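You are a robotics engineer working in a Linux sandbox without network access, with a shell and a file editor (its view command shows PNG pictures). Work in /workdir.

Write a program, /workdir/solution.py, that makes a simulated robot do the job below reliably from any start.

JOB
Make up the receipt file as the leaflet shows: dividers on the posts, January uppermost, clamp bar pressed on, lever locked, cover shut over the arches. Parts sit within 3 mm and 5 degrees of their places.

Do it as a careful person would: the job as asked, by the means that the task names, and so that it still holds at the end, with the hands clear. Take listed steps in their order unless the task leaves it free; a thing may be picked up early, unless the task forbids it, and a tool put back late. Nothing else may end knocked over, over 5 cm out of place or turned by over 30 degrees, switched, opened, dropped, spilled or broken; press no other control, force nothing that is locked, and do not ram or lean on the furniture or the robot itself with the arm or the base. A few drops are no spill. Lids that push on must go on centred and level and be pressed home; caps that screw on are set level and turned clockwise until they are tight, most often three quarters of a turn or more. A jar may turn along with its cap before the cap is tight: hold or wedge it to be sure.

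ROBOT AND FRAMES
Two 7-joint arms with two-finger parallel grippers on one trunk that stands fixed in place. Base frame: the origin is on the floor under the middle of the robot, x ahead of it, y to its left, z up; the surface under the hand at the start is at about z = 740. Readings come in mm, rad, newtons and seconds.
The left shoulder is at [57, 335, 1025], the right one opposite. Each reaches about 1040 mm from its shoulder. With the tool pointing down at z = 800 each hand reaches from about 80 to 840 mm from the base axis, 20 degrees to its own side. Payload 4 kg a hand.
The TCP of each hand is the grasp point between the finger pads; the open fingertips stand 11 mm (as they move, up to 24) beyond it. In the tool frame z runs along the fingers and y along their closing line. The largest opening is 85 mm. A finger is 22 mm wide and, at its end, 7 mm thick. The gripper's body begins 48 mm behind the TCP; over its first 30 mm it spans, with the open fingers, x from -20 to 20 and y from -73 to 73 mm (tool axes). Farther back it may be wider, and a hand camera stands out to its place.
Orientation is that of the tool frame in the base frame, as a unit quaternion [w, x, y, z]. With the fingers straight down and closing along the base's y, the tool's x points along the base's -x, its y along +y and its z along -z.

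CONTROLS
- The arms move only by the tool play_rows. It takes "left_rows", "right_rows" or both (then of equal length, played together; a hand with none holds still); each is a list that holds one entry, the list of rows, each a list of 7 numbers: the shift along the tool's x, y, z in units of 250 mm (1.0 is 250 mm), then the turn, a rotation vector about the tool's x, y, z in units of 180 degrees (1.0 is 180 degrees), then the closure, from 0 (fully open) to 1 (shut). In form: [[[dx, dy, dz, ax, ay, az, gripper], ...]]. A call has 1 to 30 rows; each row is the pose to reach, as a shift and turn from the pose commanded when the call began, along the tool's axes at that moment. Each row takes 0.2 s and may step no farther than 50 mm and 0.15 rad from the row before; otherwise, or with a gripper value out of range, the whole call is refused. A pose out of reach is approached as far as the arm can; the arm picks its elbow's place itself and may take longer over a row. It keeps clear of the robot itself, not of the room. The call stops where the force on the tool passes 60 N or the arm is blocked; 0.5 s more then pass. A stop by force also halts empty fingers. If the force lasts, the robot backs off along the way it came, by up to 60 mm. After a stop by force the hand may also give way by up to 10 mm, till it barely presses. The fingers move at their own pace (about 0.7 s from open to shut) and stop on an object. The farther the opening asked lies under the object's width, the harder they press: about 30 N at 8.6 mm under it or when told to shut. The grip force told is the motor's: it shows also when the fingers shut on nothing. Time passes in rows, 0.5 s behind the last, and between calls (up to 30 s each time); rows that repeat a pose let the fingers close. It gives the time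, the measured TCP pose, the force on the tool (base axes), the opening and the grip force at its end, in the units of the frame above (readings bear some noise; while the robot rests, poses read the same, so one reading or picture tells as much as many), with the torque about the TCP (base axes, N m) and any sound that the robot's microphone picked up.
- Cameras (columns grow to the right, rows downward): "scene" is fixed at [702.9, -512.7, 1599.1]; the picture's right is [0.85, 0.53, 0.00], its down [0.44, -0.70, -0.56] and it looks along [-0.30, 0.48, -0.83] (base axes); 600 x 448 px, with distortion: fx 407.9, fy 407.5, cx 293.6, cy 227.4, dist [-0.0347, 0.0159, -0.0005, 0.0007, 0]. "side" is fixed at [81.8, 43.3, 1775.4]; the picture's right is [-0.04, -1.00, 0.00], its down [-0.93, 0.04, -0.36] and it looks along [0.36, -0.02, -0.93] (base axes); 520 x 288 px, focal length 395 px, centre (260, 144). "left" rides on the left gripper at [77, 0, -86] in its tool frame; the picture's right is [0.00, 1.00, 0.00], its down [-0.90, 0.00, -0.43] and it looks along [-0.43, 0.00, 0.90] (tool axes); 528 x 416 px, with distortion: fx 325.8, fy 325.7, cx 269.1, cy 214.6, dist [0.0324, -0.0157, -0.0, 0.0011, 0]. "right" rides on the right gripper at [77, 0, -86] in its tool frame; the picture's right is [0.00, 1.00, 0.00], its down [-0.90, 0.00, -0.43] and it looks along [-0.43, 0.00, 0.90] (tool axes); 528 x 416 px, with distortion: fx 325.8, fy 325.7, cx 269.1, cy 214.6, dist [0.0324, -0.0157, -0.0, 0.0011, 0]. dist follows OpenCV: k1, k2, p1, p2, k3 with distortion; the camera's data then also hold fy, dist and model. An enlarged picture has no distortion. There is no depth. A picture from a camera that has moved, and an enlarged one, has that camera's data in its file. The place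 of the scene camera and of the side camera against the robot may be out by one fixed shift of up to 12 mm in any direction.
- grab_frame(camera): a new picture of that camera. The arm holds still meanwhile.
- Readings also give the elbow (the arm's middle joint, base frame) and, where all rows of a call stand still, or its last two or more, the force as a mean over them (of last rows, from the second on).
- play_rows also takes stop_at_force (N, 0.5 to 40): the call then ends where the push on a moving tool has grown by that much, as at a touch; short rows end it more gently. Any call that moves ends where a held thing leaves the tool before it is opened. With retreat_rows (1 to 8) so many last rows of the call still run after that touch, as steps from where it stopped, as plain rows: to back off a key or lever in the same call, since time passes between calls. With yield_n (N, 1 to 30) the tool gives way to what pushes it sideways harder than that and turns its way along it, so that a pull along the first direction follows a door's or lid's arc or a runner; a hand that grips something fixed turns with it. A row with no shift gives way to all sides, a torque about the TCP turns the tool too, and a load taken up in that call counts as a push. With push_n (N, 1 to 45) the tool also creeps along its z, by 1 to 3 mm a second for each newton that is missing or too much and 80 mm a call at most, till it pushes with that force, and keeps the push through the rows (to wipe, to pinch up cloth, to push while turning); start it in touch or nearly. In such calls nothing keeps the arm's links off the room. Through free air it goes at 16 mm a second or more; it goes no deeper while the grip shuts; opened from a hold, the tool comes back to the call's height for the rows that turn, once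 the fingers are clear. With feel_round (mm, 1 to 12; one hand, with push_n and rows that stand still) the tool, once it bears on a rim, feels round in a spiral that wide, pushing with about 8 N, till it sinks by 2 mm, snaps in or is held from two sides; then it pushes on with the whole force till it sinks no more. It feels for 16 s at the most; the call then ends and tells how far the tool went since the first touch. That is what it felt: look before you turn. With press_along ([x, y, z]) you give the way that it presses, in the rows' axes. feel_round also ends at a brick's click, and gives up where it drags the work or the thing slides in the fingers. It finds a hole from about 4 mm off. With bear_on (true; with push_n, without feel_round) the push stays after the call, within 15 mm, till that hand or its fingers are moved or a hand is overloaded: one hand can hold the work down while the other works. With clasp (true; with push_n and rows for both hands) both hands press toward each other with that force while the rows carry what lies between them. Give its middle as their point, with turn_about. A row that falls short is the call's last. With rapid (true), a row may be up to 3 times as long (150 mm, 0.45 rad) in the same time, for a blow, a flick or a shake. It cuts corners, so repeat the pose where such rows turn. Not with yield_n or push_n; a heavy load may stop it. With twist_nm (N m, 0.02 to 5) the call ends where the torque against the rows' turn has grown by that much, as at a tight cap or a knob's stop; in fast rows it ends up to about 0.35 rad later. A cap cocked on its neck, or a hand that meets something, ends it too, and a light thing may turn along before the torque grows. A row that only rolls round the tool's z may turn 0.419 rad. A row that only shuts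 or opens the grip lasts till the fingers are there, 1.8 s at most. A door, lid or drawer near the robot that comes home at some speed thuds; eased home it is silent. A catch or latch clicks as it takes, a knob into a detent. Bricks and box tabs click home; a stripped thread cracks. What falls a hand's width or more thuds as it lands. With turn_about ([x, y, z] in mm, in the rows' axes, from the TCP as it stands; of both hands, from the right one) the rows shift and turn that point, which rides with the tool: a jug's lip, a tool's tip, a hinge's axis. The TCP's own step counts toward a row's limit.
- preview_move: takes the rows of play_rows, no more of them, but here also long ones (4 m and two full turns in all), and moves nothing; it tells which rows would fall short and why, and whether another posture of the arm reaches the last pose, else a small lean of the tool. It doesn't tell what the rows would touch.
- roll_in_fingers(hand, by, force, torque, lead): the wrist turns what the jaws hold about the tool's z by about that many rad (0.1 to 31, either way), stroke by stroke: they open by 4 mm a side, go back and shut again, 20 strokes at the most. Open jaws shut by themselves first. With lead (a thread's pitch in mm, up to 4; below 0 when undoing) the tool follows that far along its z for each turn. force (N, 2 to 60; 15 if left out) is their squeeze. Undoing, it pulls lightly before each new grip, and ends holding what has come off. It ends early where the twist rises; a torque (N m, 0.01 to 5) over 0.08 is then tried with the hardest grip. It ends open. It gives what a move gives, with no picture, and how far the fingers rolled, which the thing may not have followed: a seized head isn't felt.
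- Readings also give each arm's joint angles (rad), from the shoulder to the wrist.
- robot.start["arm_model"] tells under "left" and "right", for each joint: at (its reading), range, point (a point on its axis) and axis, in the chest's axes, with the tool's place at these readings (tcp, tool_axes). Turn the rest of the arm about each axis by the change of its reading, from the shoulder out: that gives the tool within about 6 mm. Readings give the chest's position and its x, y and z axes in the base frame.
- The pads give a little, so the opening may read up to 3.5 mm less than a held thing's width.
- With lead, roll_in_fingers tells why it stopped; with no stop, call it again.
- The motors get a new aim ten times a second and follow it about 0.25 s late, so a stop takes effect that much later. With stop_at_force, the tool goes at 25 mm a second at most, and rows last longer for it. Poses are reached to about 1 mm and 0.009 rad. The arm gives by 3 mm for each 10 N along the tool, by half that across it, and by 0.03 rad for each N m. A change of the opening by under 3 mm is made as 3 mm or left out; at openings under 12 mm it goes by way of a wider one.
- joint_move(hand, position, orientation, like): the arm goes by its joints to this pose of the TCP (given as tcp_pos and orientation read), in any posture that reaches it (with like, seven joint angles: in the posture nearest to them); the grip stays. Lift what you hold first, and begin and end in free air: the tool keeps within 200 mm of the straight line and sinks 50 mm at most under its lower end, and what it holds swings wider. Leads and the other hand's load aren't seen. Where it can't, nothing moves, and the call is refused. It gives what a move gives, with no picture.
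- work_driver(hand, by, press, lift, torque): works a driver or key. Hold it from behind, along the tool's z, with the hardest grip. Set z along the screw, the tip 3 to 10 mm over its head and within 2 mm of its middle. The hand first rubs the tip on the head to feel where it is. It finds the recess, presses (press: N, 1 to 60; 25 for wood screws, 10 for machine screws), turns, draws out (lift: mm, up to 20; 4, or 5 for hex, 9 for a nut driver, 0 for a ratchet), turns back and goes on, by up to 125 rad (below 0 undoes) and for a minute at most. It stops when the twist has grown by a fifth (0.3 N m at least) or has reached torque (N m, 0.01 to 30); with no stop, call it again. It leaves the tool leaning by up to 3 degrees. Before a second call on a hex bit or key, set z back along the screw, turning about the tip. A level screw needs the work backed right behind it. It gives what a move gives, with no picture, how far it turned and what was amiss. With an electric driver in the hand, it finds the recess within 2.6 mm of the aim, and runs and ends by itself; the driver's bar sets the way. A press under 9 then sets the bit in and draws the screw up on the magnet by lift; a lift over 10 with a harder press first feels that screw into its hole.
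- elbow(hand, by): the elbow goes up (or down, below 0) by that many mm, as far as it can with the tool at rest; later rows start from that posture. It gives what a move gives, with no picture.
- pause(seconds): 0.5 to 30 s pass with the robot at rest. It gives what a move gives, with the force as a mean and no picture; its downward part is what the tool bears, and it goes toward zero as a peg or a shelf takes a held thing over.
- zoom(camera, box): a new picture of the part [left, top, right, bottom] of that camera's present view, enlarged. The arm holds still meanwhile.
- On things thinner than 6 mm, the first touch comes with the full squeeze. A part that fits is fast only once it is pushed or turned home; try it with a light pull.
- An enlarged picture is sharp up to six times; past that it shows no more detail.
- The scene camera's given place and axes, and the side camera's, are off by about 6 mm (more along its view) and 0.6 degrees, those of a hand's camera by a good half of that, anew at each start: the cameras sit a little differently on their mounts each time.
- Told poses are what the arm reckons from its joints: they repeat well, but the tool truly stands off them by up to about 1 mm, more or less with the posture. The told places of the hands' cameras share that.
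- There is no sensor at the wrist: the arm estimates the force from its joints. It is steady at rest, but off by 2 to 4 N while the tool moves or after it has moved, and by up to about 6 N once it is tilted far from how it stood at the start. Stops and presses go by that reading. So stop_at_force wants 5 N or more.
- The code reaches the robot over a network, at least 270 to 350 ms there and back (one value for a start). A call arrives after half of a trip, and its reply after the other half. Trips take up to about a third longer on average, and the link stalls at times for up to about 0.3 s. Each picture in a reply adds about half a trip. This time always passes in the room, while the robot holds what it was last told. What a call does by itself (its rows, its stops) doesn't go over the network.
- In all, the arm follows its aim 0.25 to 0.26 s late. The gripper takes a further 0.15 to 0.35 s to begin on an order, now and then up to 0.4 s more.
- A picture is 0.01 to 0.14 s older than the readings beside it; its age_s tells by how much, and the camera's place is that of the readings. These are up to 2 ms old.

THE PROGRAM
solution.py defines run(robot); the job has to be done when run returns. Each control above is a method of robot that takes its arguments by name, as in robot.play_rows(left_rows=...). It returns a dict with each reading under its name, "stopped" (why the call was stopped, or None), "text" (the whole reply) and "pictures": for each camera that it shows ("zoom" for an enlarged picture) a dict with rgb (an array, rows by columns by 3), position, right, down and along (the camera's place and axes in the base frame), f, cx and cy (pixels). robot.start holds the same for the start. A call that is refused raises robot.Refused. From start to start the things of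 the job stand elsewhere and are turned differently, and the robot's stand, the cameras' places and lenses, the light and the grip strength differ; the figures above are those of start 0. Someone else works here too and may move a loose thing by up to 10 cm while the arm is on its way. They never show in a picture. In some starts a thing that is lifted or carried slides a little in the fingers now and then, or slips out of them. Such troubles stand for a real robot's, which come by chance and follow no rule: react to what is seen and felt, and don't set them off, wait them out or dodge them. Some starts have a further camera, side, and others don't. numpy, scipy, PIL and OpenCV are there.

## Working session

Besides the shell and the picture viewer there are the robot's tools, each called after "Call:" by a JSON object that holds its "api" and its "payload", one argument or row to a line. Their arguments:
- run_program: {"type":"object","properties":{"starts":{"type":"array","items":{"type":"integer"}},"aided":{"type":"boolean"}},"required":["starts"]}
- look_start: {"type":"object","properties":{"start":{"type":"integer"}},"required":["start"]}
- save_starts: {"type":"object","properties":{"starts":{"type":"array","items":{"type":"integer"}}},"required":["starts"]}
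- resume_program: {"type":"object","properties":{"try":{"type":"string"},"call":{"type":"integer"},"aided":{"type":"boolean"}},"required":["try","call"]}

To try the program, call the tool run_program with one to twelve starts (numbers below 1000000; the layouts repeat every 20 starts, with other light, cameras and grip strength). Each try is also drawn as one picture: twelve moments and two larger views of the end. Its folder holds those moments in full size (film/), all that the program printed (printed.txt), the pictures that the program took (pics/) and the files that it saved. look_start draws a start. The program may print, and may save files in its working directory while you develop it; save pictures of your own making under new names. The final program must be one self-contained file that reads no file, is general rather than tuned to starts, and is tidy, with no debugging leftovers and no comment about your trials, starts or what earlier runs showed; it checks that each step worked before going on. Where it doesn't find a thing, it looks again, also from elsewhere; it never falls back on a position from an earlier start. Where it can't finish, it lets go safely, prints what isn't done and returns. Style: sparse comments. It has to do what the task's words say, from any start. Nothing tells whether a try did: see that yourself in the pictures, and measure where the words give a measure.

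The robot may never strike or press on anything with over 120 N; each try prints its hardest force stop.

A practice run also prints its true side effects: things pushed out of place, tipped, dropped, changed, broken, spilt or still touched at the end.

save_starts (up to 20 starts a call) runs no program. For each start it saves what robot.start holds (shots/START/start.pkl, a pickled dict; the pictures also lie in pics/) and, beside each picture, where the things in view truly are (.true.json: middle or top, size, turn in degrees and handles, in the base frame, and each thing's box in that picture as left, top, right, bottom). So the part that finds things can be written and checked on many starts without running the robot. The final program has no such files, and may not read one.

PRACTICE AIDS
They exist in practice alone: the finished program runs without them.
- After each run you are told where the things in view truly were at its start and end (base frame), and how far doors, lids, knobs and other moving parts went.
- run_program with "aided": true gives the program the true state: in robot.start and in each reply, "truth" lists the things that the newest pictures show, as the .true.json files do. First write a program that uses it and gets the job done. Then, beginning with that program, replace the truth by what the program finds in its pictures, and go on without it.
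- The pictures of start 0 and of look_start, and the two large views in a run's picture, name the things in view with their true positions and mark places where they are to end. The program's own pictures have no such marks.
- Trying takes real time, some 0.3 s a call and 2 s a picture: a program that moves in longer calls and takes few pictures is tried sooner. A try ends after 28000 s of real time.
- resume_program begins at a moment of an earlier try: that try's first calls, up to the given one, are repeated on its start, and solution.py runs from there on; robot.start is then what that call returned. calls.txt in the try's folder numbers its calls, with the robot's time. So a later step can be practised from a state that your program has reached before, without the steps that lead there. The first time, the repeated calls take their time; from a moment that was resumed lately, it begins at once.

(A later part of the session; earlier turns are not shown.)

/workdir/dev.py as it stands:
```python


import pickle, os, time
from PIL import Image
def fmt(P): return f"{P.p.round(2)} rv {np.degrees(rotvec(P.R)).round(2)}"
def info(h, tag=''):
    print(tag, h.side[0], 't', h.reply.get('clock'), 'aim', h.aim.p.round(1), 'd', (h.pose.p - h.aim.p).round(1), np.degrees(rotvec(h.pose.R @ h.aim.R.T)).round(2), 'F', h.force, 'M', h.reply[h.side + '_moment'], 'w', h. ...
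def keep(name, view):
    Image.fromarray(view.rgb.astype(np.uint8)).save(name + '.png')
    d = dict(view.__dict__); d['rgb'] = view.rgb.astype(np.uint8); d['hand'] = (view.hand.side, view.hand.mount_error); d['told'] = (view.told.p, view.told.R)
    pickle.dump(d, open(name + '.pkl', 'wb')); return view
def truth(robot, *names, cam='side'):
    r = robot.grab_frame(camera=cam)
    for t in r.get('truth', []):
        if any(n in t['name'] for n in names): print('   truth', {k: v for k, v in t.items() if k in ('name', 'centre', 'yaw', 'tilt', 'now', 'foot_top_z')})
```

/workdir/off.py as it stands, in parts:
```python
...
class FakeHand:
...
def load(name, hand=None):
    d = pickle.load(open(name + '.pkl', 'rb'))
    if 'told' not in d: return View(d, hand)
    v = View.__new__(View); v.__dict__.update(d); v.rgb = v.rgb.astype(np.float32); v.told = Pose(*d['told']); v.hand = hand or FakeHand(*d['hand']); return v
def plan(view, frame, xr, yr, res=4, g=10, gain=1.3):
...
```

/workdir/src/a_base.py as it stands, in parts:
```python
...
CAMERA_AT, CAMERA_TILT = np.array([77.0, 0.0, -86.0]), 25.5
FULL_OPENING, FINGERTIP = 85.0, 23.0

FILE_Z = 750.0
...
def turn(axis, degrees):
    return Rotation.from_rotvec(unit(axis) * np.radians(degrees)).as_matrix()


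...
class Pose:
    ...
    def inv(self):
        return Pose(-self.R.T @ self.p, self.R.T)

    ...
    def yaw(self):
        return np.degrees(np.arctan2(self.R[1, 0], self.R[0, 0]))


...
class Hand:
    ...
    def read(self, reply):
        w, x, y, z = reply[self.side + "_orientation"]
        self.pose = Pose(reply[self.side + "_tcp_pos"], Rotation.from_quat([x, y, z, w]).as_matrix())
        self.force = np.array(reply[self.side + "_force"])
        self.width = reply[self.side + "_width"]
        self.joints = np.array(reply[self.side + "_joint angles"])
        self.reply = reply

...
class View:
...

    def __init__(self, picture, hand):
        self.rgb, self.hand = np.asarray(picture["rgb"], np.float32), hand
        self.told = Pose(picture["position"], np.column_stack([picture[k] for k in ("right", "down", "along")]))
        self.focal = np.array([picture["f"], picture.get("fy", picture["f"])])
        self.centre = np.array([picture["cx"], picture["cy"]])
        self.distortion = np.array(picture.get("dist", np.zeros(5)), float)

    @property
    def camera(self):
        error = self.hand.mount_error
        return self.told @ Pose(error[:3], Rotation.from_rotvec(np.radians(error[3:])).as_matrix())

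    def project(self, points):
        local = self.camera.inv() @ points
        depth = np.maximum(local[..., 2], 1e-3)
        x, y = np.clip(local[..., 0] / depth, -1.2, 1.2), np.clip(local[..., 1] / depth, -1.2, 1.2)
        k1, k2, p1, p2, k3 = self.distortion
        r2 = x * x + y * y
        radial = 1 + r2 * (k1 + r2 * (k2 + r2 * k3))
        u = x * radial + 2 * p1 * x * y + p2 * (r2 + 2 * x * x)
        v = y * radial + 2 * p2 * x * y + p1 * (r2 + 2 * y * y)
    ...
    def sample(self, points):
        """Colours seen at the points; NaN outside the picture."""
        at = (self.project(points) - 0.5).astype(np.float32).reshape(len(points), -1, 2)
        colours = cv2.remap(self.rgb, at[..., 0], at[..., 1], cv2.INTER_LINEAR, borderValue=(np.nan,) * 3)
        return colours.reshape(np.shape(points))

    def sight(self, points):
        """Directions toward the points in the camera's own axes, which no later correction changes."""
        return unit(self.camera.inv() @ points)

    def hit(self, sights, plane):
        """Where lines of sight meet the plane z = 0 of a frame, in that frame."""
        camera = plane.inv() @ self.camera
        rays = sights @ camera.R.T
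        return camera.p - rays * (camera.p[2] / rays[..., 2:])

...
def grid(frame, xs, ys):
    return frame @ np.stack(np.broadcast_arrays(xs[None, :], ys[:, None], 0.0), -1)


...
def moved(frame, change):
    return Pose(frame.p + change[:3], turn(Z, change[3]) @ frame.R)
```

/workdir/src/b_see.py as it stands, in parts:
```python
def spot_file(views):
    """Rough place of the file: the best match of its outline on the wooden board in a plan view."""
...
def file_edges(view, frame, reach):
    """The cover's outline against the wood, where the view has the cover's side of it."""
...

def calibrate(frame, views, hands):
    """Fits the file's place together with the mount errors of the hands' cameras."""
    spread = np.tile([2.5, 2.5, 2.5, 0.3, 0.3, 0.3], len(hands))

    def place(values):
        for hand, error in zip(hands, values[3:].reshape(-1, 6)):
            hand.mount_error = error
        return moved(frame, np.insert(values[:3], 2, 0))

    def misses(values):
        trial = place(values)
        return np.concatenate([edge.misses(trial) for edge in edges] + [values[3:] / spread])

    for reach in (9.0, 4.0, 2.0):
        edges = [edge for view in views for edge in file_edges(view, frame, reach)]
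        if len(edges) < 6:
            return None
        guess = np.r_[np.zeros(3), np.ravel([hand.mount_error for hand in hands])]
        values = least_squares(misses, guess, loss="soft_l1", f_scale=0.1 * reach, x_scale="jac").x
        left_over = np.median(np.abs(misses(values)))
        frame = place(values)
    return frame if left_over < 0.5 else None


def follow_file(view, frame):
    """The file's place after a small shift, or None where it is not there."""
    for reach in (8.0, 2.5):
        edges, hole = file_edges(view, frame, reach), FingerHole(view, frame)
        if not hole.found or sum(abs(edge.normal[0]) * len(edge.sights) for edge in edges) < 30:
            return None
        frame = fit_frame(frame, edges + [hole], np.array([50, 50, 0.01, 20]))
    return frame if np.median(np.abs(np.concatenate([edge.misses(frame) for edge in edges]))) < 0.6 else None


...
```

View /workdir/tmp/m.png

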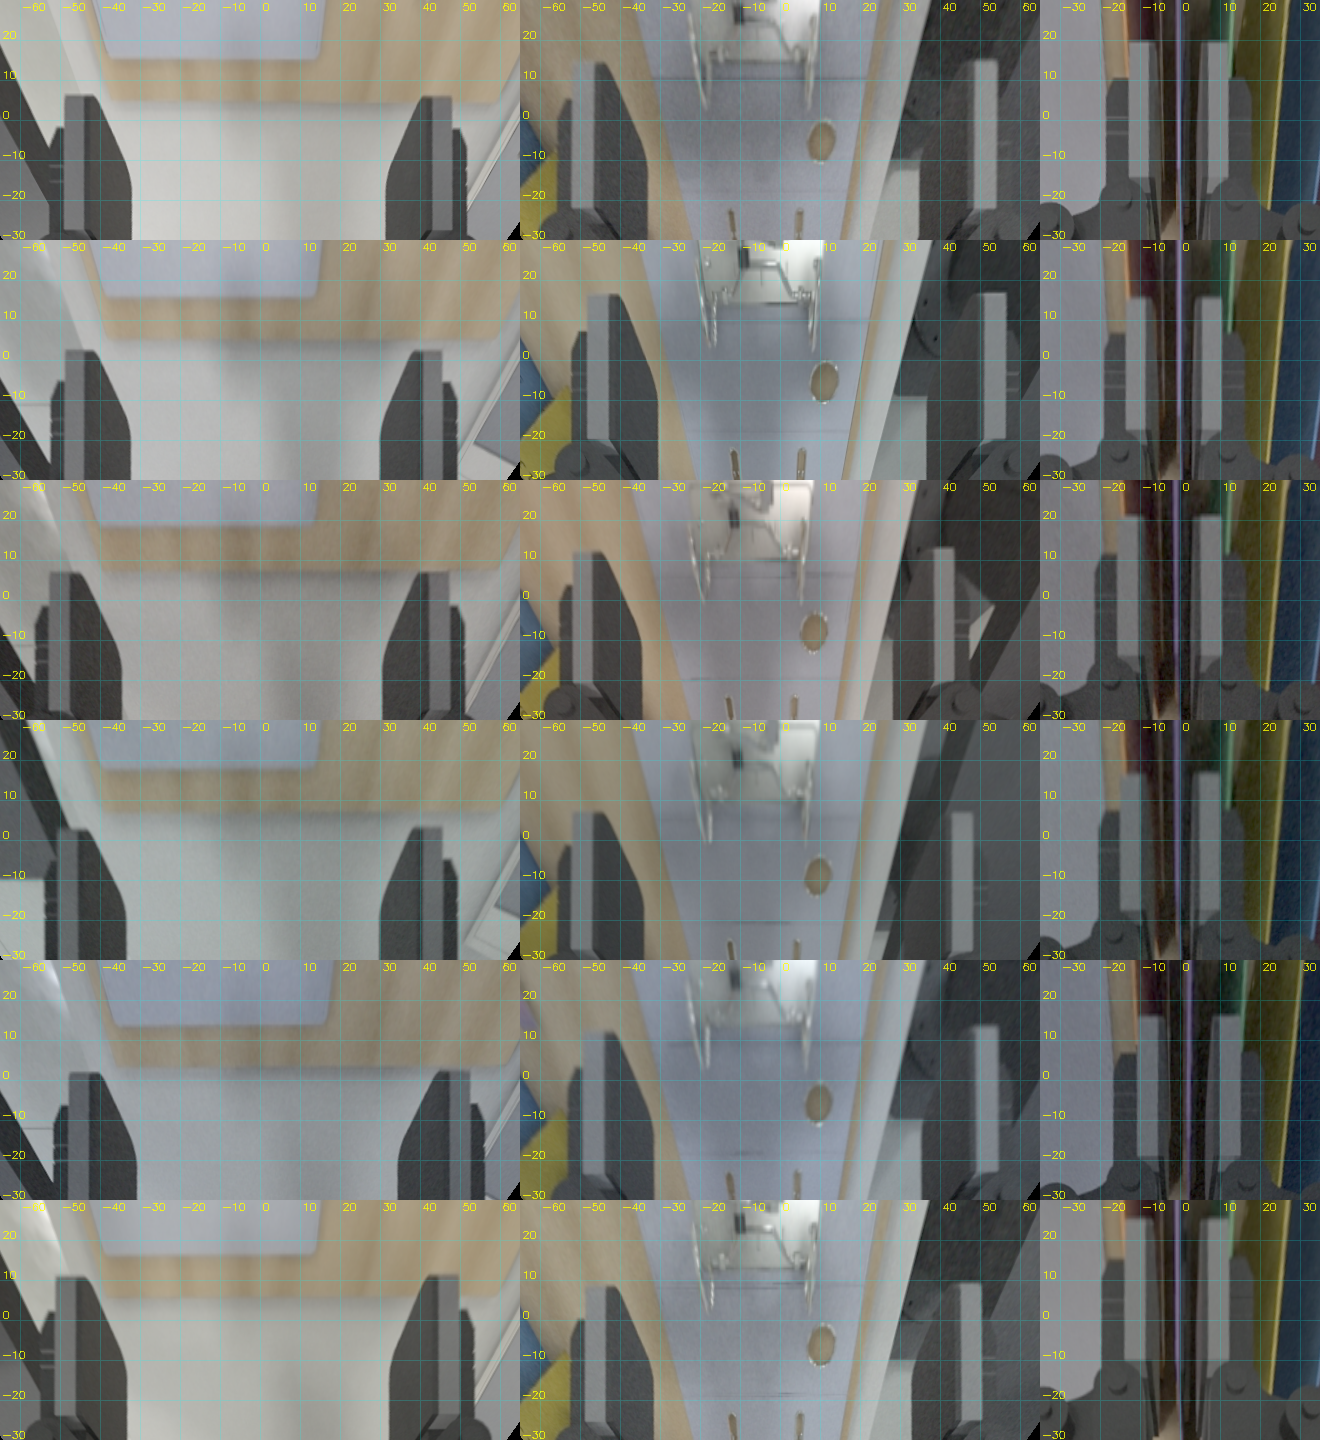

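```bash
cd /workdir; python - <<'E'
s=open('src/b_see.py').read()
a=s.index('def calibrate'); b=s.index('def follow_file')
s=s[:a]+'''class Pad:
    """The grey flank of an open finger's pad, which the hand's camera always has in sight."""

    def __init__(self, view, side):
        self.view = view
        self.frame = view.tool @ Pose(PAD_FLANK * [1, side, 1], np.column_stack([side * Y, Z, side * X]))
        cell = 0.25
        xs, ys = np.arange(-18, 18.1, cell), np.arange(-36, 36.1, cell)
        light = cv2.GaussianBlur(np.log(np.nan_to_num(view.sample(grid(self.frame, xs, ys))).sum(-1) + 20), (0, 0), 1.5)
        along, across = np.clip(np.gradient(light), -0.08, 0.08).astype(np.float32)
        sides, tip = np.zeros((2, 151, 23), np.float32)
        sides[:, 0], sides[:110, -1], tip[-1] = 1, -1, 1
        score = cv2.matchTemplate(across, sides, cv2.TM_CCORR) + cv2.matchTemplate(np.abs(along), 3 * tip, cv2.TM_CCORR)
        row, column = np.unravel_index(score.argmax(), score.shape)
        self.sight = view.sight(self.frame @ [xs[column + 11], ys[row + 75], 0])

    def misses(self):
        return self.view.hit(self.sight, self.frame)[:2]


def calibrate(frame, views, hands):
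    """Fits the file's place together with the mount errors of the hands' cameras."""
    spread = np.tile([4, 4, 4, 0.35, 0.35, 0.35], len(hands))
    pads = [Pad(view, side) for view in views for side in (-1, 1)]

    def place(values):
        for hand, error in zip(hands, values[3:].reshape(-1, 6)):
            hand.mount_error = error
        return moved(frame, np.insert(values[:3], 2, 0))

    def misses(values):
        trial = place(values)
        return np.concatenate([edge.misses(trial) * 3 / len(edge.sights) ** 0.5 for edge in edges]
                              + [pad.misses() for pad in pads] + [values[3:] / spread])

    for reach in (9.0, 4.0, 2.0):
        edges = [edge for view in views for edge in file_edges(view, frame, reach)]
        if len(edges) < 6:
            return None
        guess = np.r_[np.zeros(3), np.ravel([hand.mount_error for hand in hands])]
        frame = place(least_squares(misses, guess, loss="soft_l1", f_scale=0.5, x_scale="jac").x)
    return frame if np.median(np.abs(np.concatenate([edge.misses(frame) for edge in edges]))) < 0.6 else None


'''+s[b:]
open('src/b_see.py','w').write(s)
s=open('src/a_base.py').read()
s=s.replace("FULL_OPENING, FINGERTIP = 85.0, 23.0\n","FULL_OPENING, FINGERTIP = 85.0, 23.5\nPAD_FLANK = np.array([11.0, 46.0, -7.75])\n")
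s=s.replace("self.rgb, self.hand = np.asarray(picture[\"rgb\"], np.float32), hand","self.rgb, self.hand, self.tool = np.asarray(picture[\"rgb\"], np.float32), hand, hand.pose")
open('src/a_base.py','w').write(s)
s=open('dev.py').read()
s=s.replace("d['told'] = (view.told.p, view.told.R)","d['told'] = (view.told.p, view.told.R); d['tool'] = (view.tool.p, view.tool.R)")
open('dev.py','w').write(s)
s=open('off.py').read()
s=s.replace("v.hand = hand or FakeHand(*d['hand']); return v","v.hand = hand or FakeHand(*d['hand']); v.tool = Pose(*d['tool']) if 'tool' in d else tool_of(v); return v")
s+='''
def tool_of(v):
    a=np.radians(25.5)
    return v.told@Pose(CAMERA_AT,np.column_stack([Y,[-np.cos(a),0,-np.sin(a)],[-np.sin(a),0,np.cos(a)]])).inv()
import json
'''
open('off.py','w').write(s)
E
cat > tmp/a.py <<'E'
exec(open('/workdir/off.py').read())
for s in range(0,20,4):
    st=pickle.load(open(f'shots/{s}/start.pkl','rb'))
    for side in ('left','right'):
        p=st['pictures'][side]; w,x,y,z=st[side+'_orientation']; T=Pose(st[side+'_tcp_pos'],Rotation.from_quat([x,y,z,w]).as_matrix())
        c=T.inv()@Pose(p['position'],np.column_stack([p[k] for k in ('right','down','along')])); print(s,side,c.p.round(1),c.R[:,2].round(3),end=' | ')
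    print()
A=[]
for d in sorted(glob.glob('runs/014_start*')):
    L,R=FakeHand('left'),FakeHand('right')
    for h,ns in ((L,('start_left','l_over','l_top')),(R,('start_right','r_over','r_rack'))):
        m=np.array([[Pad(load(f'{d}/{n}',h),s).misses() for s in (-1,1)] for n in ns]).reshape(3,4)
        A.append(np.median(m,0)); print(d[-2:],h.side[0],m.round(1).tolist())
print(np.mean(A,0),np.std(A,0))
E
python tmp/a.py
```

```text
0 left [ 76.6  -0.9 -86.5] [-0.431 -0.     0.902] | 0 right [ 76.8   0.  -86. ] [-0.431 -0.001  0.902] | 
4 left [ 77.4  -0.5 -86.6] [-0.432  0.002  0.902] | 4 right [ 77.   -0.4 -86.4] [-0.431  0.001  0.902] | 
8 left [ 76.3  -0.3 -86.2] [-0.43  -0.     0.903] | 8 right [ 76.5   0.2 -86.1] [-0.43  -0.003  0.903] | 
12 left [ 76.6   0.7 -86.6] [-0.43  -0.001  0.903] | 12 right [ 76.5   0.1 -86.2] [-0.43   0.001  0.903] | 
16 left [ 76.6  -0.7 -86.6] [-0.431  0.     0.902] | 16 right [ 77.   -0.2 -86. ] [-0.431  0.     0.902] | 
21 l [[3.5, 3.5, 5.0, 3.5], [3.8, 4.0, 5.0, 3.5], [3.0, 4.0, 5.2, 4.3]]
21 r [[0.5, -4.2, -0.7, -4.8], [0.5, -4.3, -0.8, -4.8], [0.3, -4.7, -0.8, -5.0]]
23 l [[1.5, -3.0, -3.7, -5.5], [1.5, -5.5, -4.0, -5.5], [1.5, -5.5, -4.0, -4.8]]
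23 r [[1.5, -8.3, -4.3, -5.7], [1.5, -10.0, -4.7, -9.5], [1.5, -10.3, -4.7, -9.5]]
24 l [[-0.5, 5.8, 7.3, 5.7], [-0.2, 5.8, 7.3, 5.8], [-0.7, 5.5, 7.5, 6.5]]
24 r [[0.5, -8.2, -3.0, -7.2], [0.2, -8.0, -3.0, -8.2], [0.3, -8.5, -3.0, -8.5]]
25 l [[1.5, 1.5, 3.5, 0.5], [1.5, 1.7, 4.3, 3.2], [1.2, 1.0, 3.5, 1.0]]
25 r [[2.5, 0.5, 2.3, 0.3], [2.5, 0.7, 2.2, 0.3], [2.5, 0.5, 2.3, 0.0]]
27 l [[3.5, 5.0, -5.0, 6.3], [3.2, 1.5, -5.3, 2.0], [3.2, 1.0, -5.2, 2.7]]
27 r [[4.0, -3.5, -1.5, -4.0], [4.0, -3.8, -1.5, -3.5], [4.0, -4.0, -1.5, -3.7]]
28 l [[1.0, 3.0, -3.0, -2.5], [0.8, -3.2, -3.2, -2.7], [0.8, -3.5, -3.2, -2.2]]
28 r [[0.0, 1.3, 1.3, 1.0], [-0.0, 1.7, 1.2, 1.2], [-0.0, 1.3, 1.2, 1.0]]
30 l [[3.3, -3.7, -0.7, -4.5], [3.3, -3.2, -1.0, -4.3], [3.2, -3.8, -0.8, -3.8]]
30 r [[2.0, -8.0, -3.2, -7.7], [2.0, -7.5, -3.0, -7.5], [1.8, -8.2, -3.3, -7.8]]
35 l [[-0.5, 5.7, 2.0, 0.8], [-1.0, 1.3, 1.8, 0.8], [-1.0, 1.0, 1.8, 1.5]]
35 r [[2.3, -1.0, 0.3, -0.0], [2.2, -1.0, 0.2, 0.3], [2.3, -1.3, 0.3, -0.0]]
36 l [[0.2, 1.3, 5.2, 1.7], [1.0, 1.8, 5.3, 2.0], [0.3, 1.3, 5.5, 3.3]]
36 r [[-0.7, -9.0, 3.5, -8.3], [-0.7, -8.7, 3.5, -8.5], [-0.8, -9.0, 3.5, -8.5]]
37 l [[-1.0, -6.0, -1.5, -6.0], [-1.0, -5.5, -1.7, -6.0], [-1.0, -5.7, -1.7, -4.7]]
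37 r [[-3.0, 3.0, 5.8, 3.8], [-3.0, 3.2, 5.8, 3.2], [-3.0, 3.2, 5.7, 3.2]]
38 l [[0.0, -1.7, 1.5, -2.3], [-0.0, -2.0, 1.5, -2.0], [0.0, -2.5, 1.5, -1.0]]
38 r [[2.5, 0.0, 0.7, 0.5], [2.5, 0.5, 0.8, 0.5], [2.5, 0.0, 0.7, 0.5]]
39 l [[-3.2, -0.5, 0.0, -4.0], [-3.5, -2.8, -0.0, -3.5], [-3.5, -3.0, 0.0, -3.5]]
39 r [[3.8, -5.3, 0.0, -4.0], [3.8, -5.3, 0.0, -5.0], [3.8, -5.7, 0.0, -5.2]]
[ 0.97789372 -2.17691076  0.40667588 -2.10391351] [1.97659883 4.22567331 3.37842948 4.1984132 ]
```

```bash
cd /workdir; python - <<'E'
s=open('src/a_base.py').read()
s=s.replace("self.rgb, self.hand, self.tool = np.asarray(picture[\"rgb\"], np.float32), hand, hand.pose","self.rgb, self.hand = np.asarray(picture[\"rgb\"], np.float32), hand")
s=s.replace('''    @property
    def camera(self):''','''    @property
    def tool(self):
        return self.told @ Pose(CAMERA_AT, turn(Y, -CAMERA_TILT) @ turn(Z, 90)).inv()

    @property
    def camera(self):''')
open('src/a_base.py','w').write(s)
s=open('dev.py').read()
s=s.replace("; d['tool'] = (view.tool.p, view.tool.R)","")
open('dev.py','w').write(s)
s=open('off.py').read()
s=s.replace(" v.tool = Pose(*d['tool']) if 'tool' in d else tool_of(v);","")
open('off.py','w').write(s)
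E
cat > tmp/a.py <<'E'
exec(open('/workdir/off.py').read())
from multiprocessing import Pool
N=[('start_left',0),('start_right',1),('r_over',1),('l_over',0),('l_top',0),('r_rack',1)]
def one(a):
    global PAD_FLANK
    d,y,z=a; PAD_FLANK=np.array([11,y,z])
    H=FakeHand('left'),FakeHand('right'); V=[load(f'{d}/{n}',H[i]) for n,i in N]
    T=json.load(open(d+'/truth.json')); 
    p,R,_,_=pickle.load(open(d+'/cal.pk','rb'))
    true=np.round((p[:2]-[382,-22])/50)*50+[382,-22]
    t=time.time(); F=calibrate(spot_file(V[:2]),V,H)
    res=np.mean([np.abs(np.median(e.misses(F))) for v in V for e in file_edges(v,F,2)])
    return np.r_[F.p[:2]-true,F.yaw(),res,H[0].mount_error,H[1].mount_error,time.time()-t]
if __name__=='__main__':
    v=load('runs/014_start21/l_top'); print(fmt(v.tool.inv()@tool_of(v)))
    D=sorted(glob.glob('runs/014_start*'))
    with Pool(8) as P:
        for y,z in ((46,-7.75),(46.5,-7.75),(47,-7.75),(46.5,-9),(46.5,-10),(46.5,-11)):
            A=np.array(P.map(one,[(d,y,z) for d in D])); print(y,z,'mean',A.mean(0).round(2),'\n    sd',A.std(0).round(2))
E
nproc; OMP_NUM_THREADS=1 python tmp/a.py
```

```text
2
[0. 0. 0.] rv [ 0. -0. -0.]
46 -7.75 mean [ 0.18  1.07 -0.05  0.19  0.22 -0.4   0.06 -0.14 -0.11  0.06  0.82 -1.66  3.   -0.17 -0.    0.07  1.6 ] 
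    sd [0.64 0.63 0.05 0.07 2.22 2.68 3.3  0.19 0.2  0.17 2.34 2.39 2.92 0.22 0.17 0.19 0.44]
46.5 -7.75 mean [ 0.15  1.01 -0.04  0.18  0.2  -0.57 -0.02 -0.16 -0.11  0.05  0.75 -1.89  2.7  -0.21  0.01  0.06  1.5 ] 
    sd [0.64 0.6  0.05 0.07 2.24 2.64 3.27 0.19 0.21 0.17 2.27 2.4  2.91 0.22 0.17 0.19 0.41]
47 -7.75 mean [ 0.12  0.93 -0.02  0.17  0.17 -0.78 -0.14 -0.17 -0.09  0.03  0.67 -2.17  2.34 -0.25  0.03  0.04  1.52] 
    sd [0.64 0.57 0.05 0.07 2.23 2.63 3.25 0.19 0.21 0.17 2.22 2.43 2.89 0.22 0.17 0.19 0.42]
46.5 -9 mean [ 0.28  0.91 -0.03  0.18  0.23  0.22 -0.12 -0.06 -0.12  0.04  0.61 -1.17  2.3  -0.13  0.05  0.05  1.6 ] 
    sd [0.63 0.57 0.05 0.07 2.22 2.6  3.24 0.19 0.21 0.17 2.19 2.43 2.89 0.22 0.17 0.19 0.42]
46.5 -10 mean [ 0.37  0.83 -0.02  0.18  0.2   0.88 -0.19  0.02 -0.13  0.03  0.49 -0.58  2.02 -0.07  0.09  0.06  1.67] 
    sd [0.63 0.55 0.04 0.07 2.18 2.59 3.26 0.19 0.2  0.17 2.16 2.48 2.88 0.22 0.17 0.19 0.41]
46.5 -11 mean [ 0.46  0.76 -0.02  0.2   0.1   1.57 -0.24  0.11 -0.13  0.02  0.33  0.04  1.76 -0.01  0.12  0.06  1.55] 
    sd [0.62 0.53 0.04 0.07 2.13 2.61 3.29 0.2  0.2  0.18 2.17 2.51 2.89 0.22 0.17 0.19 0.42]
```

```bash
cd /workdir; sed -i 's/PAD_FLANK = np.array(\[11.0, 46.0, -7.75\])/PAD_FLANK = np.array([11.0, 46.5, -9.5])/' src/a_base.py
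cat > tmp/a.py <<'E'
exec(open('/workdir/off.py').read())
def hs(c):
    h=cv2.cvtColor(np.float32(c).reshape(1,1,3)/255,cv2.COLOR_RGB2HSV)[0,0]; return f'{h[0]:4.0f} {h[1]:.2f} {h[2]:.2f}'
N=[('start_left',0),('start_right',1),('r_over',1),('l_over',0),('l_top',0),('r_rack',1)]
for d in sorted(glob.glob('runs/014_start*')):
    H=FakeHand('left'),FakeHand('right'); V=[load(f'{d}/{n}',H[i]) for n,i in N]
    F=calibrate(spot_file(V[:2]),V,H); pickle.dump((F.p,F.R,H[0].mount_error,H[1].mount_error),open(d+'/cal.pk','wb'))
    for v in (V[4],V[2]):
        pad=np.median(np.concatenate([v.sample(grid(Pad(v,s).frame,np.linspace(-1,1,3),np.linspace(-12,12,9))).reshape(-1,3) for s in (-1,1)]),0)
        med=lambda xs,ys: np.nanmedian(v.sample(grid(F,np.linspace(*xs,15),np.linspace(*ys,15))).reshape(-1,3),0)
        cover,wood,table=med((-80,80),(-200,-30)),med((100,260),(-240,-30)),med((100,200),(-275,-258))
        w=pad/pad.mean(); wc=cover/cover.mean()
        print(d[-2:],v.hand.side[0],'pad',w.round(2),'table',(table/table.mean()).round(2),'cover',wc.round(2),'bal',(wc/w).round(2),'wood',hs(wood),'bal',hs(wood/w),'bycover',hs(wood/wc*[.94,.98,1.09]))
E
python tmp/a.py 2>&1 | grep -v Warn
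```

```text
21 l pad [1. 1. 1.] table [1.01 1.02 0.97] cover [0.94 0.98 1.08] bal [0.95 0.98 1.08] wood   36 0.36 0.46 bal   36 0.37 0.46 bycover   36 0.35 0.46
21 r pad [0.99 1.   1.01] table [1.03 1.01 0.96] cover [0.96 0.98 1.06] bal [0.96 0.98 1.05] wood   35 0.37 0.48 bal   36 0.38 0.48 bycover   36 0.34 0.47
23 l pad [0.99 1.   1.01] table [1.   1.01 0.99] cover [0.95 0.98 1.06] bal [0.96 0.99 1.05] wood   36 0.37 0.53 bal   36 0.39 0.54 bycover   36 0.35 0.53
23 r pad [0.97 1.01 1.02] table [0.99 1.02 1.  ] cover [0.95 0.99 1.06] bal [0.98 0.98 1.04] wood   37 0.34 0.60 bal   34 0.38 0.62 bycover   36 0.32 0.60
24 l pad [0.95 1.01 1.04] table [0.97 1.03 1.01] cover [0.91 0.99 1.1 ] bal [0.96 0.98 1.06] wood   40 0.34 0.46 bal   35 0.39 0.48 bycover   36 0.36 0.47
24 r pad [0.98 0.99 1.02] table [1.   1.01 1.  ] cover [0.95 0.98 1.07] bal [0.97 0.98 1.05] wood   36 0.36 0.45 bal   36 0.38 0.46 bycover   36 0.34 0.44
25 l pad [0.99 1.01 1.  ] table [1.01 1.02 0.98] cover [0.94 0.99 1.07] bal [0.95 0.97 1.07] wood   38 0.36 0.45 bal   35 0.36 0.46 bycover   36 0.35 0.45
25 r pad [0.97 1.01 1.03] table [1.   1.01 0.99] cover [0.94 0.99 1.08] bal [0.97 0.98 1.05] wood   39 0.35 0.40 bal   36 0.39 0.41 bycover   37 0.35 0.40
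27 l pad [1.04 0.99 0.97] table [1.06 1.   0.94] cover [0.99 0.97 1.04] bal [0.95 0.98 1.07] wood   33 0.42 0.48 bal   36 0.37 0.47 bycover   36 0.36 0.46
27 r pad [1. 1. 1.] table [1.03 1.01 0.96] cover [0.96 0.98 1.06] bal [0.96 0.98 1.06] wood   34 0.39 0.40 bal   35 0.39 0.40 bycover   36 0.35 0.39
28 l pad [1.1  0.98 0.92] table [1.11 0.99 0.9 ] cover [1.04 0.97 0.99] bal [0.95 0.99 1.07] wood   30 0.48 0.49 bal   37 0.38 0.45 bycover   36 0.36 0.45
28 r pad [1.   0.99 1.  ] table [1.03 1.   0.97] cover [0.97 0.98 1.05] bal [0.97 0.98 1.05] wood   34 0.38 0.45 bal   35 0.38 0.44 bycover   36 0.34 0.43
30 l pad [0.96 1.01 1.03] table [0.97 1.03 1.01] cover [0.91 0.99 1.1 ] bal [0.95 0.98 1.06] wood   42 0.33 0.37 bal   36 0.38 0.39 bycover   36 0.36 0.39
30 r pad [0.94 1.02 1.04] table [0.97 1.03 1.  ] cover [0.91 1.   1.1 ] bal [0.97 0.98 1.05] wood   43 0.32 0.38 bal   35 0.39 0.40 bycover   36 0.35 0.39
35 l pad [1.02 1.01 0.97] table [1.03 1.02 0.95] cover [0.97 0.99 1.03] bal [0.96 0.99 1.06] wood   37 0.41 0.52 bal   36 0.38 0.51 bycover   36 0.35 0.50
35 r pad [1.01 1.01 0.98] table [1.04 1.02 0.94] cover [0.98 0.99 1.03] bal [0.97 0.98 1.05] wood   36 0.41 0.51 bal   35 0.39 0.51 bycover   36 0.34 0.49
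36 l pad [0.92 1.   1.09] table [0.94 1.01 1.05] cover [0.87 0.98 1.15] bal [0.96 0.98 1.06] wood   42 0.26 0.42 bal   35 0.38 0.46 bycover   36 0.35 0.45
36 r pad [0.92 0.99 1.08] table [0.95 1.01 1.04] cover [0.89 0.97 1.14] bal [0.96 0.98 1.05] wood   39 0.29 0.35 bal   35 0.39 0.38 bycover   36 0.35 0.37
37 l pad [1.02 1.   0.99] table [1.04 1.   0.96] cover [0.97 0.98 1.06] bal [0.95 0.98 1.07] wood   34 0.39 0.48 bal   35 0.38 0.47 bycover   36 0.35 0.47
37 r pad [1.   0.99 1.01] table [1.03 1.   0.97] cover [0.97 0.97 1.06] bal [0.97 0.98 1.05] wood   33 0.37 0.52 bal   35 0.38 0.52 bycover   37 0.34 0.51
38 l pad [0.96 1.01 1.03] table [0.98 1.02 1.  ] cover [0.92 0.99 1.09] bal [0.95 0.98 1.06] wood   41 0.33 0.49 bal   37 0.37 0.50 bycover   37 0.35 0.50
38 r pad [1.   1.01 0.98] table [1.03 1.02 0.95] cover [0.96 0.99 1.04] bal [0.96 0.98 1.06] wood   38 0.39 0.46 bal   36 0.38 0.45 bycover   37 0.35 0.45
39 l pad [0.99 1.   1.01] table [1.   1.01 0.98] cover [0.94 0.98 1.07] bal [0.95 0.98 1.06] wood   38 0.36 0.44 bal   37 0.38 0.44 bycover   37 0.35 0.44
39 r pad [1.01 1.   0.99] table [1.04 1.01 0.96] cover [0.97 0.98 1.05] bal [0.96 0.98 1.06] wood   34 0.40 0.39 bal   36 0.38 0.39 bycover   36 0.35 0.38
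```

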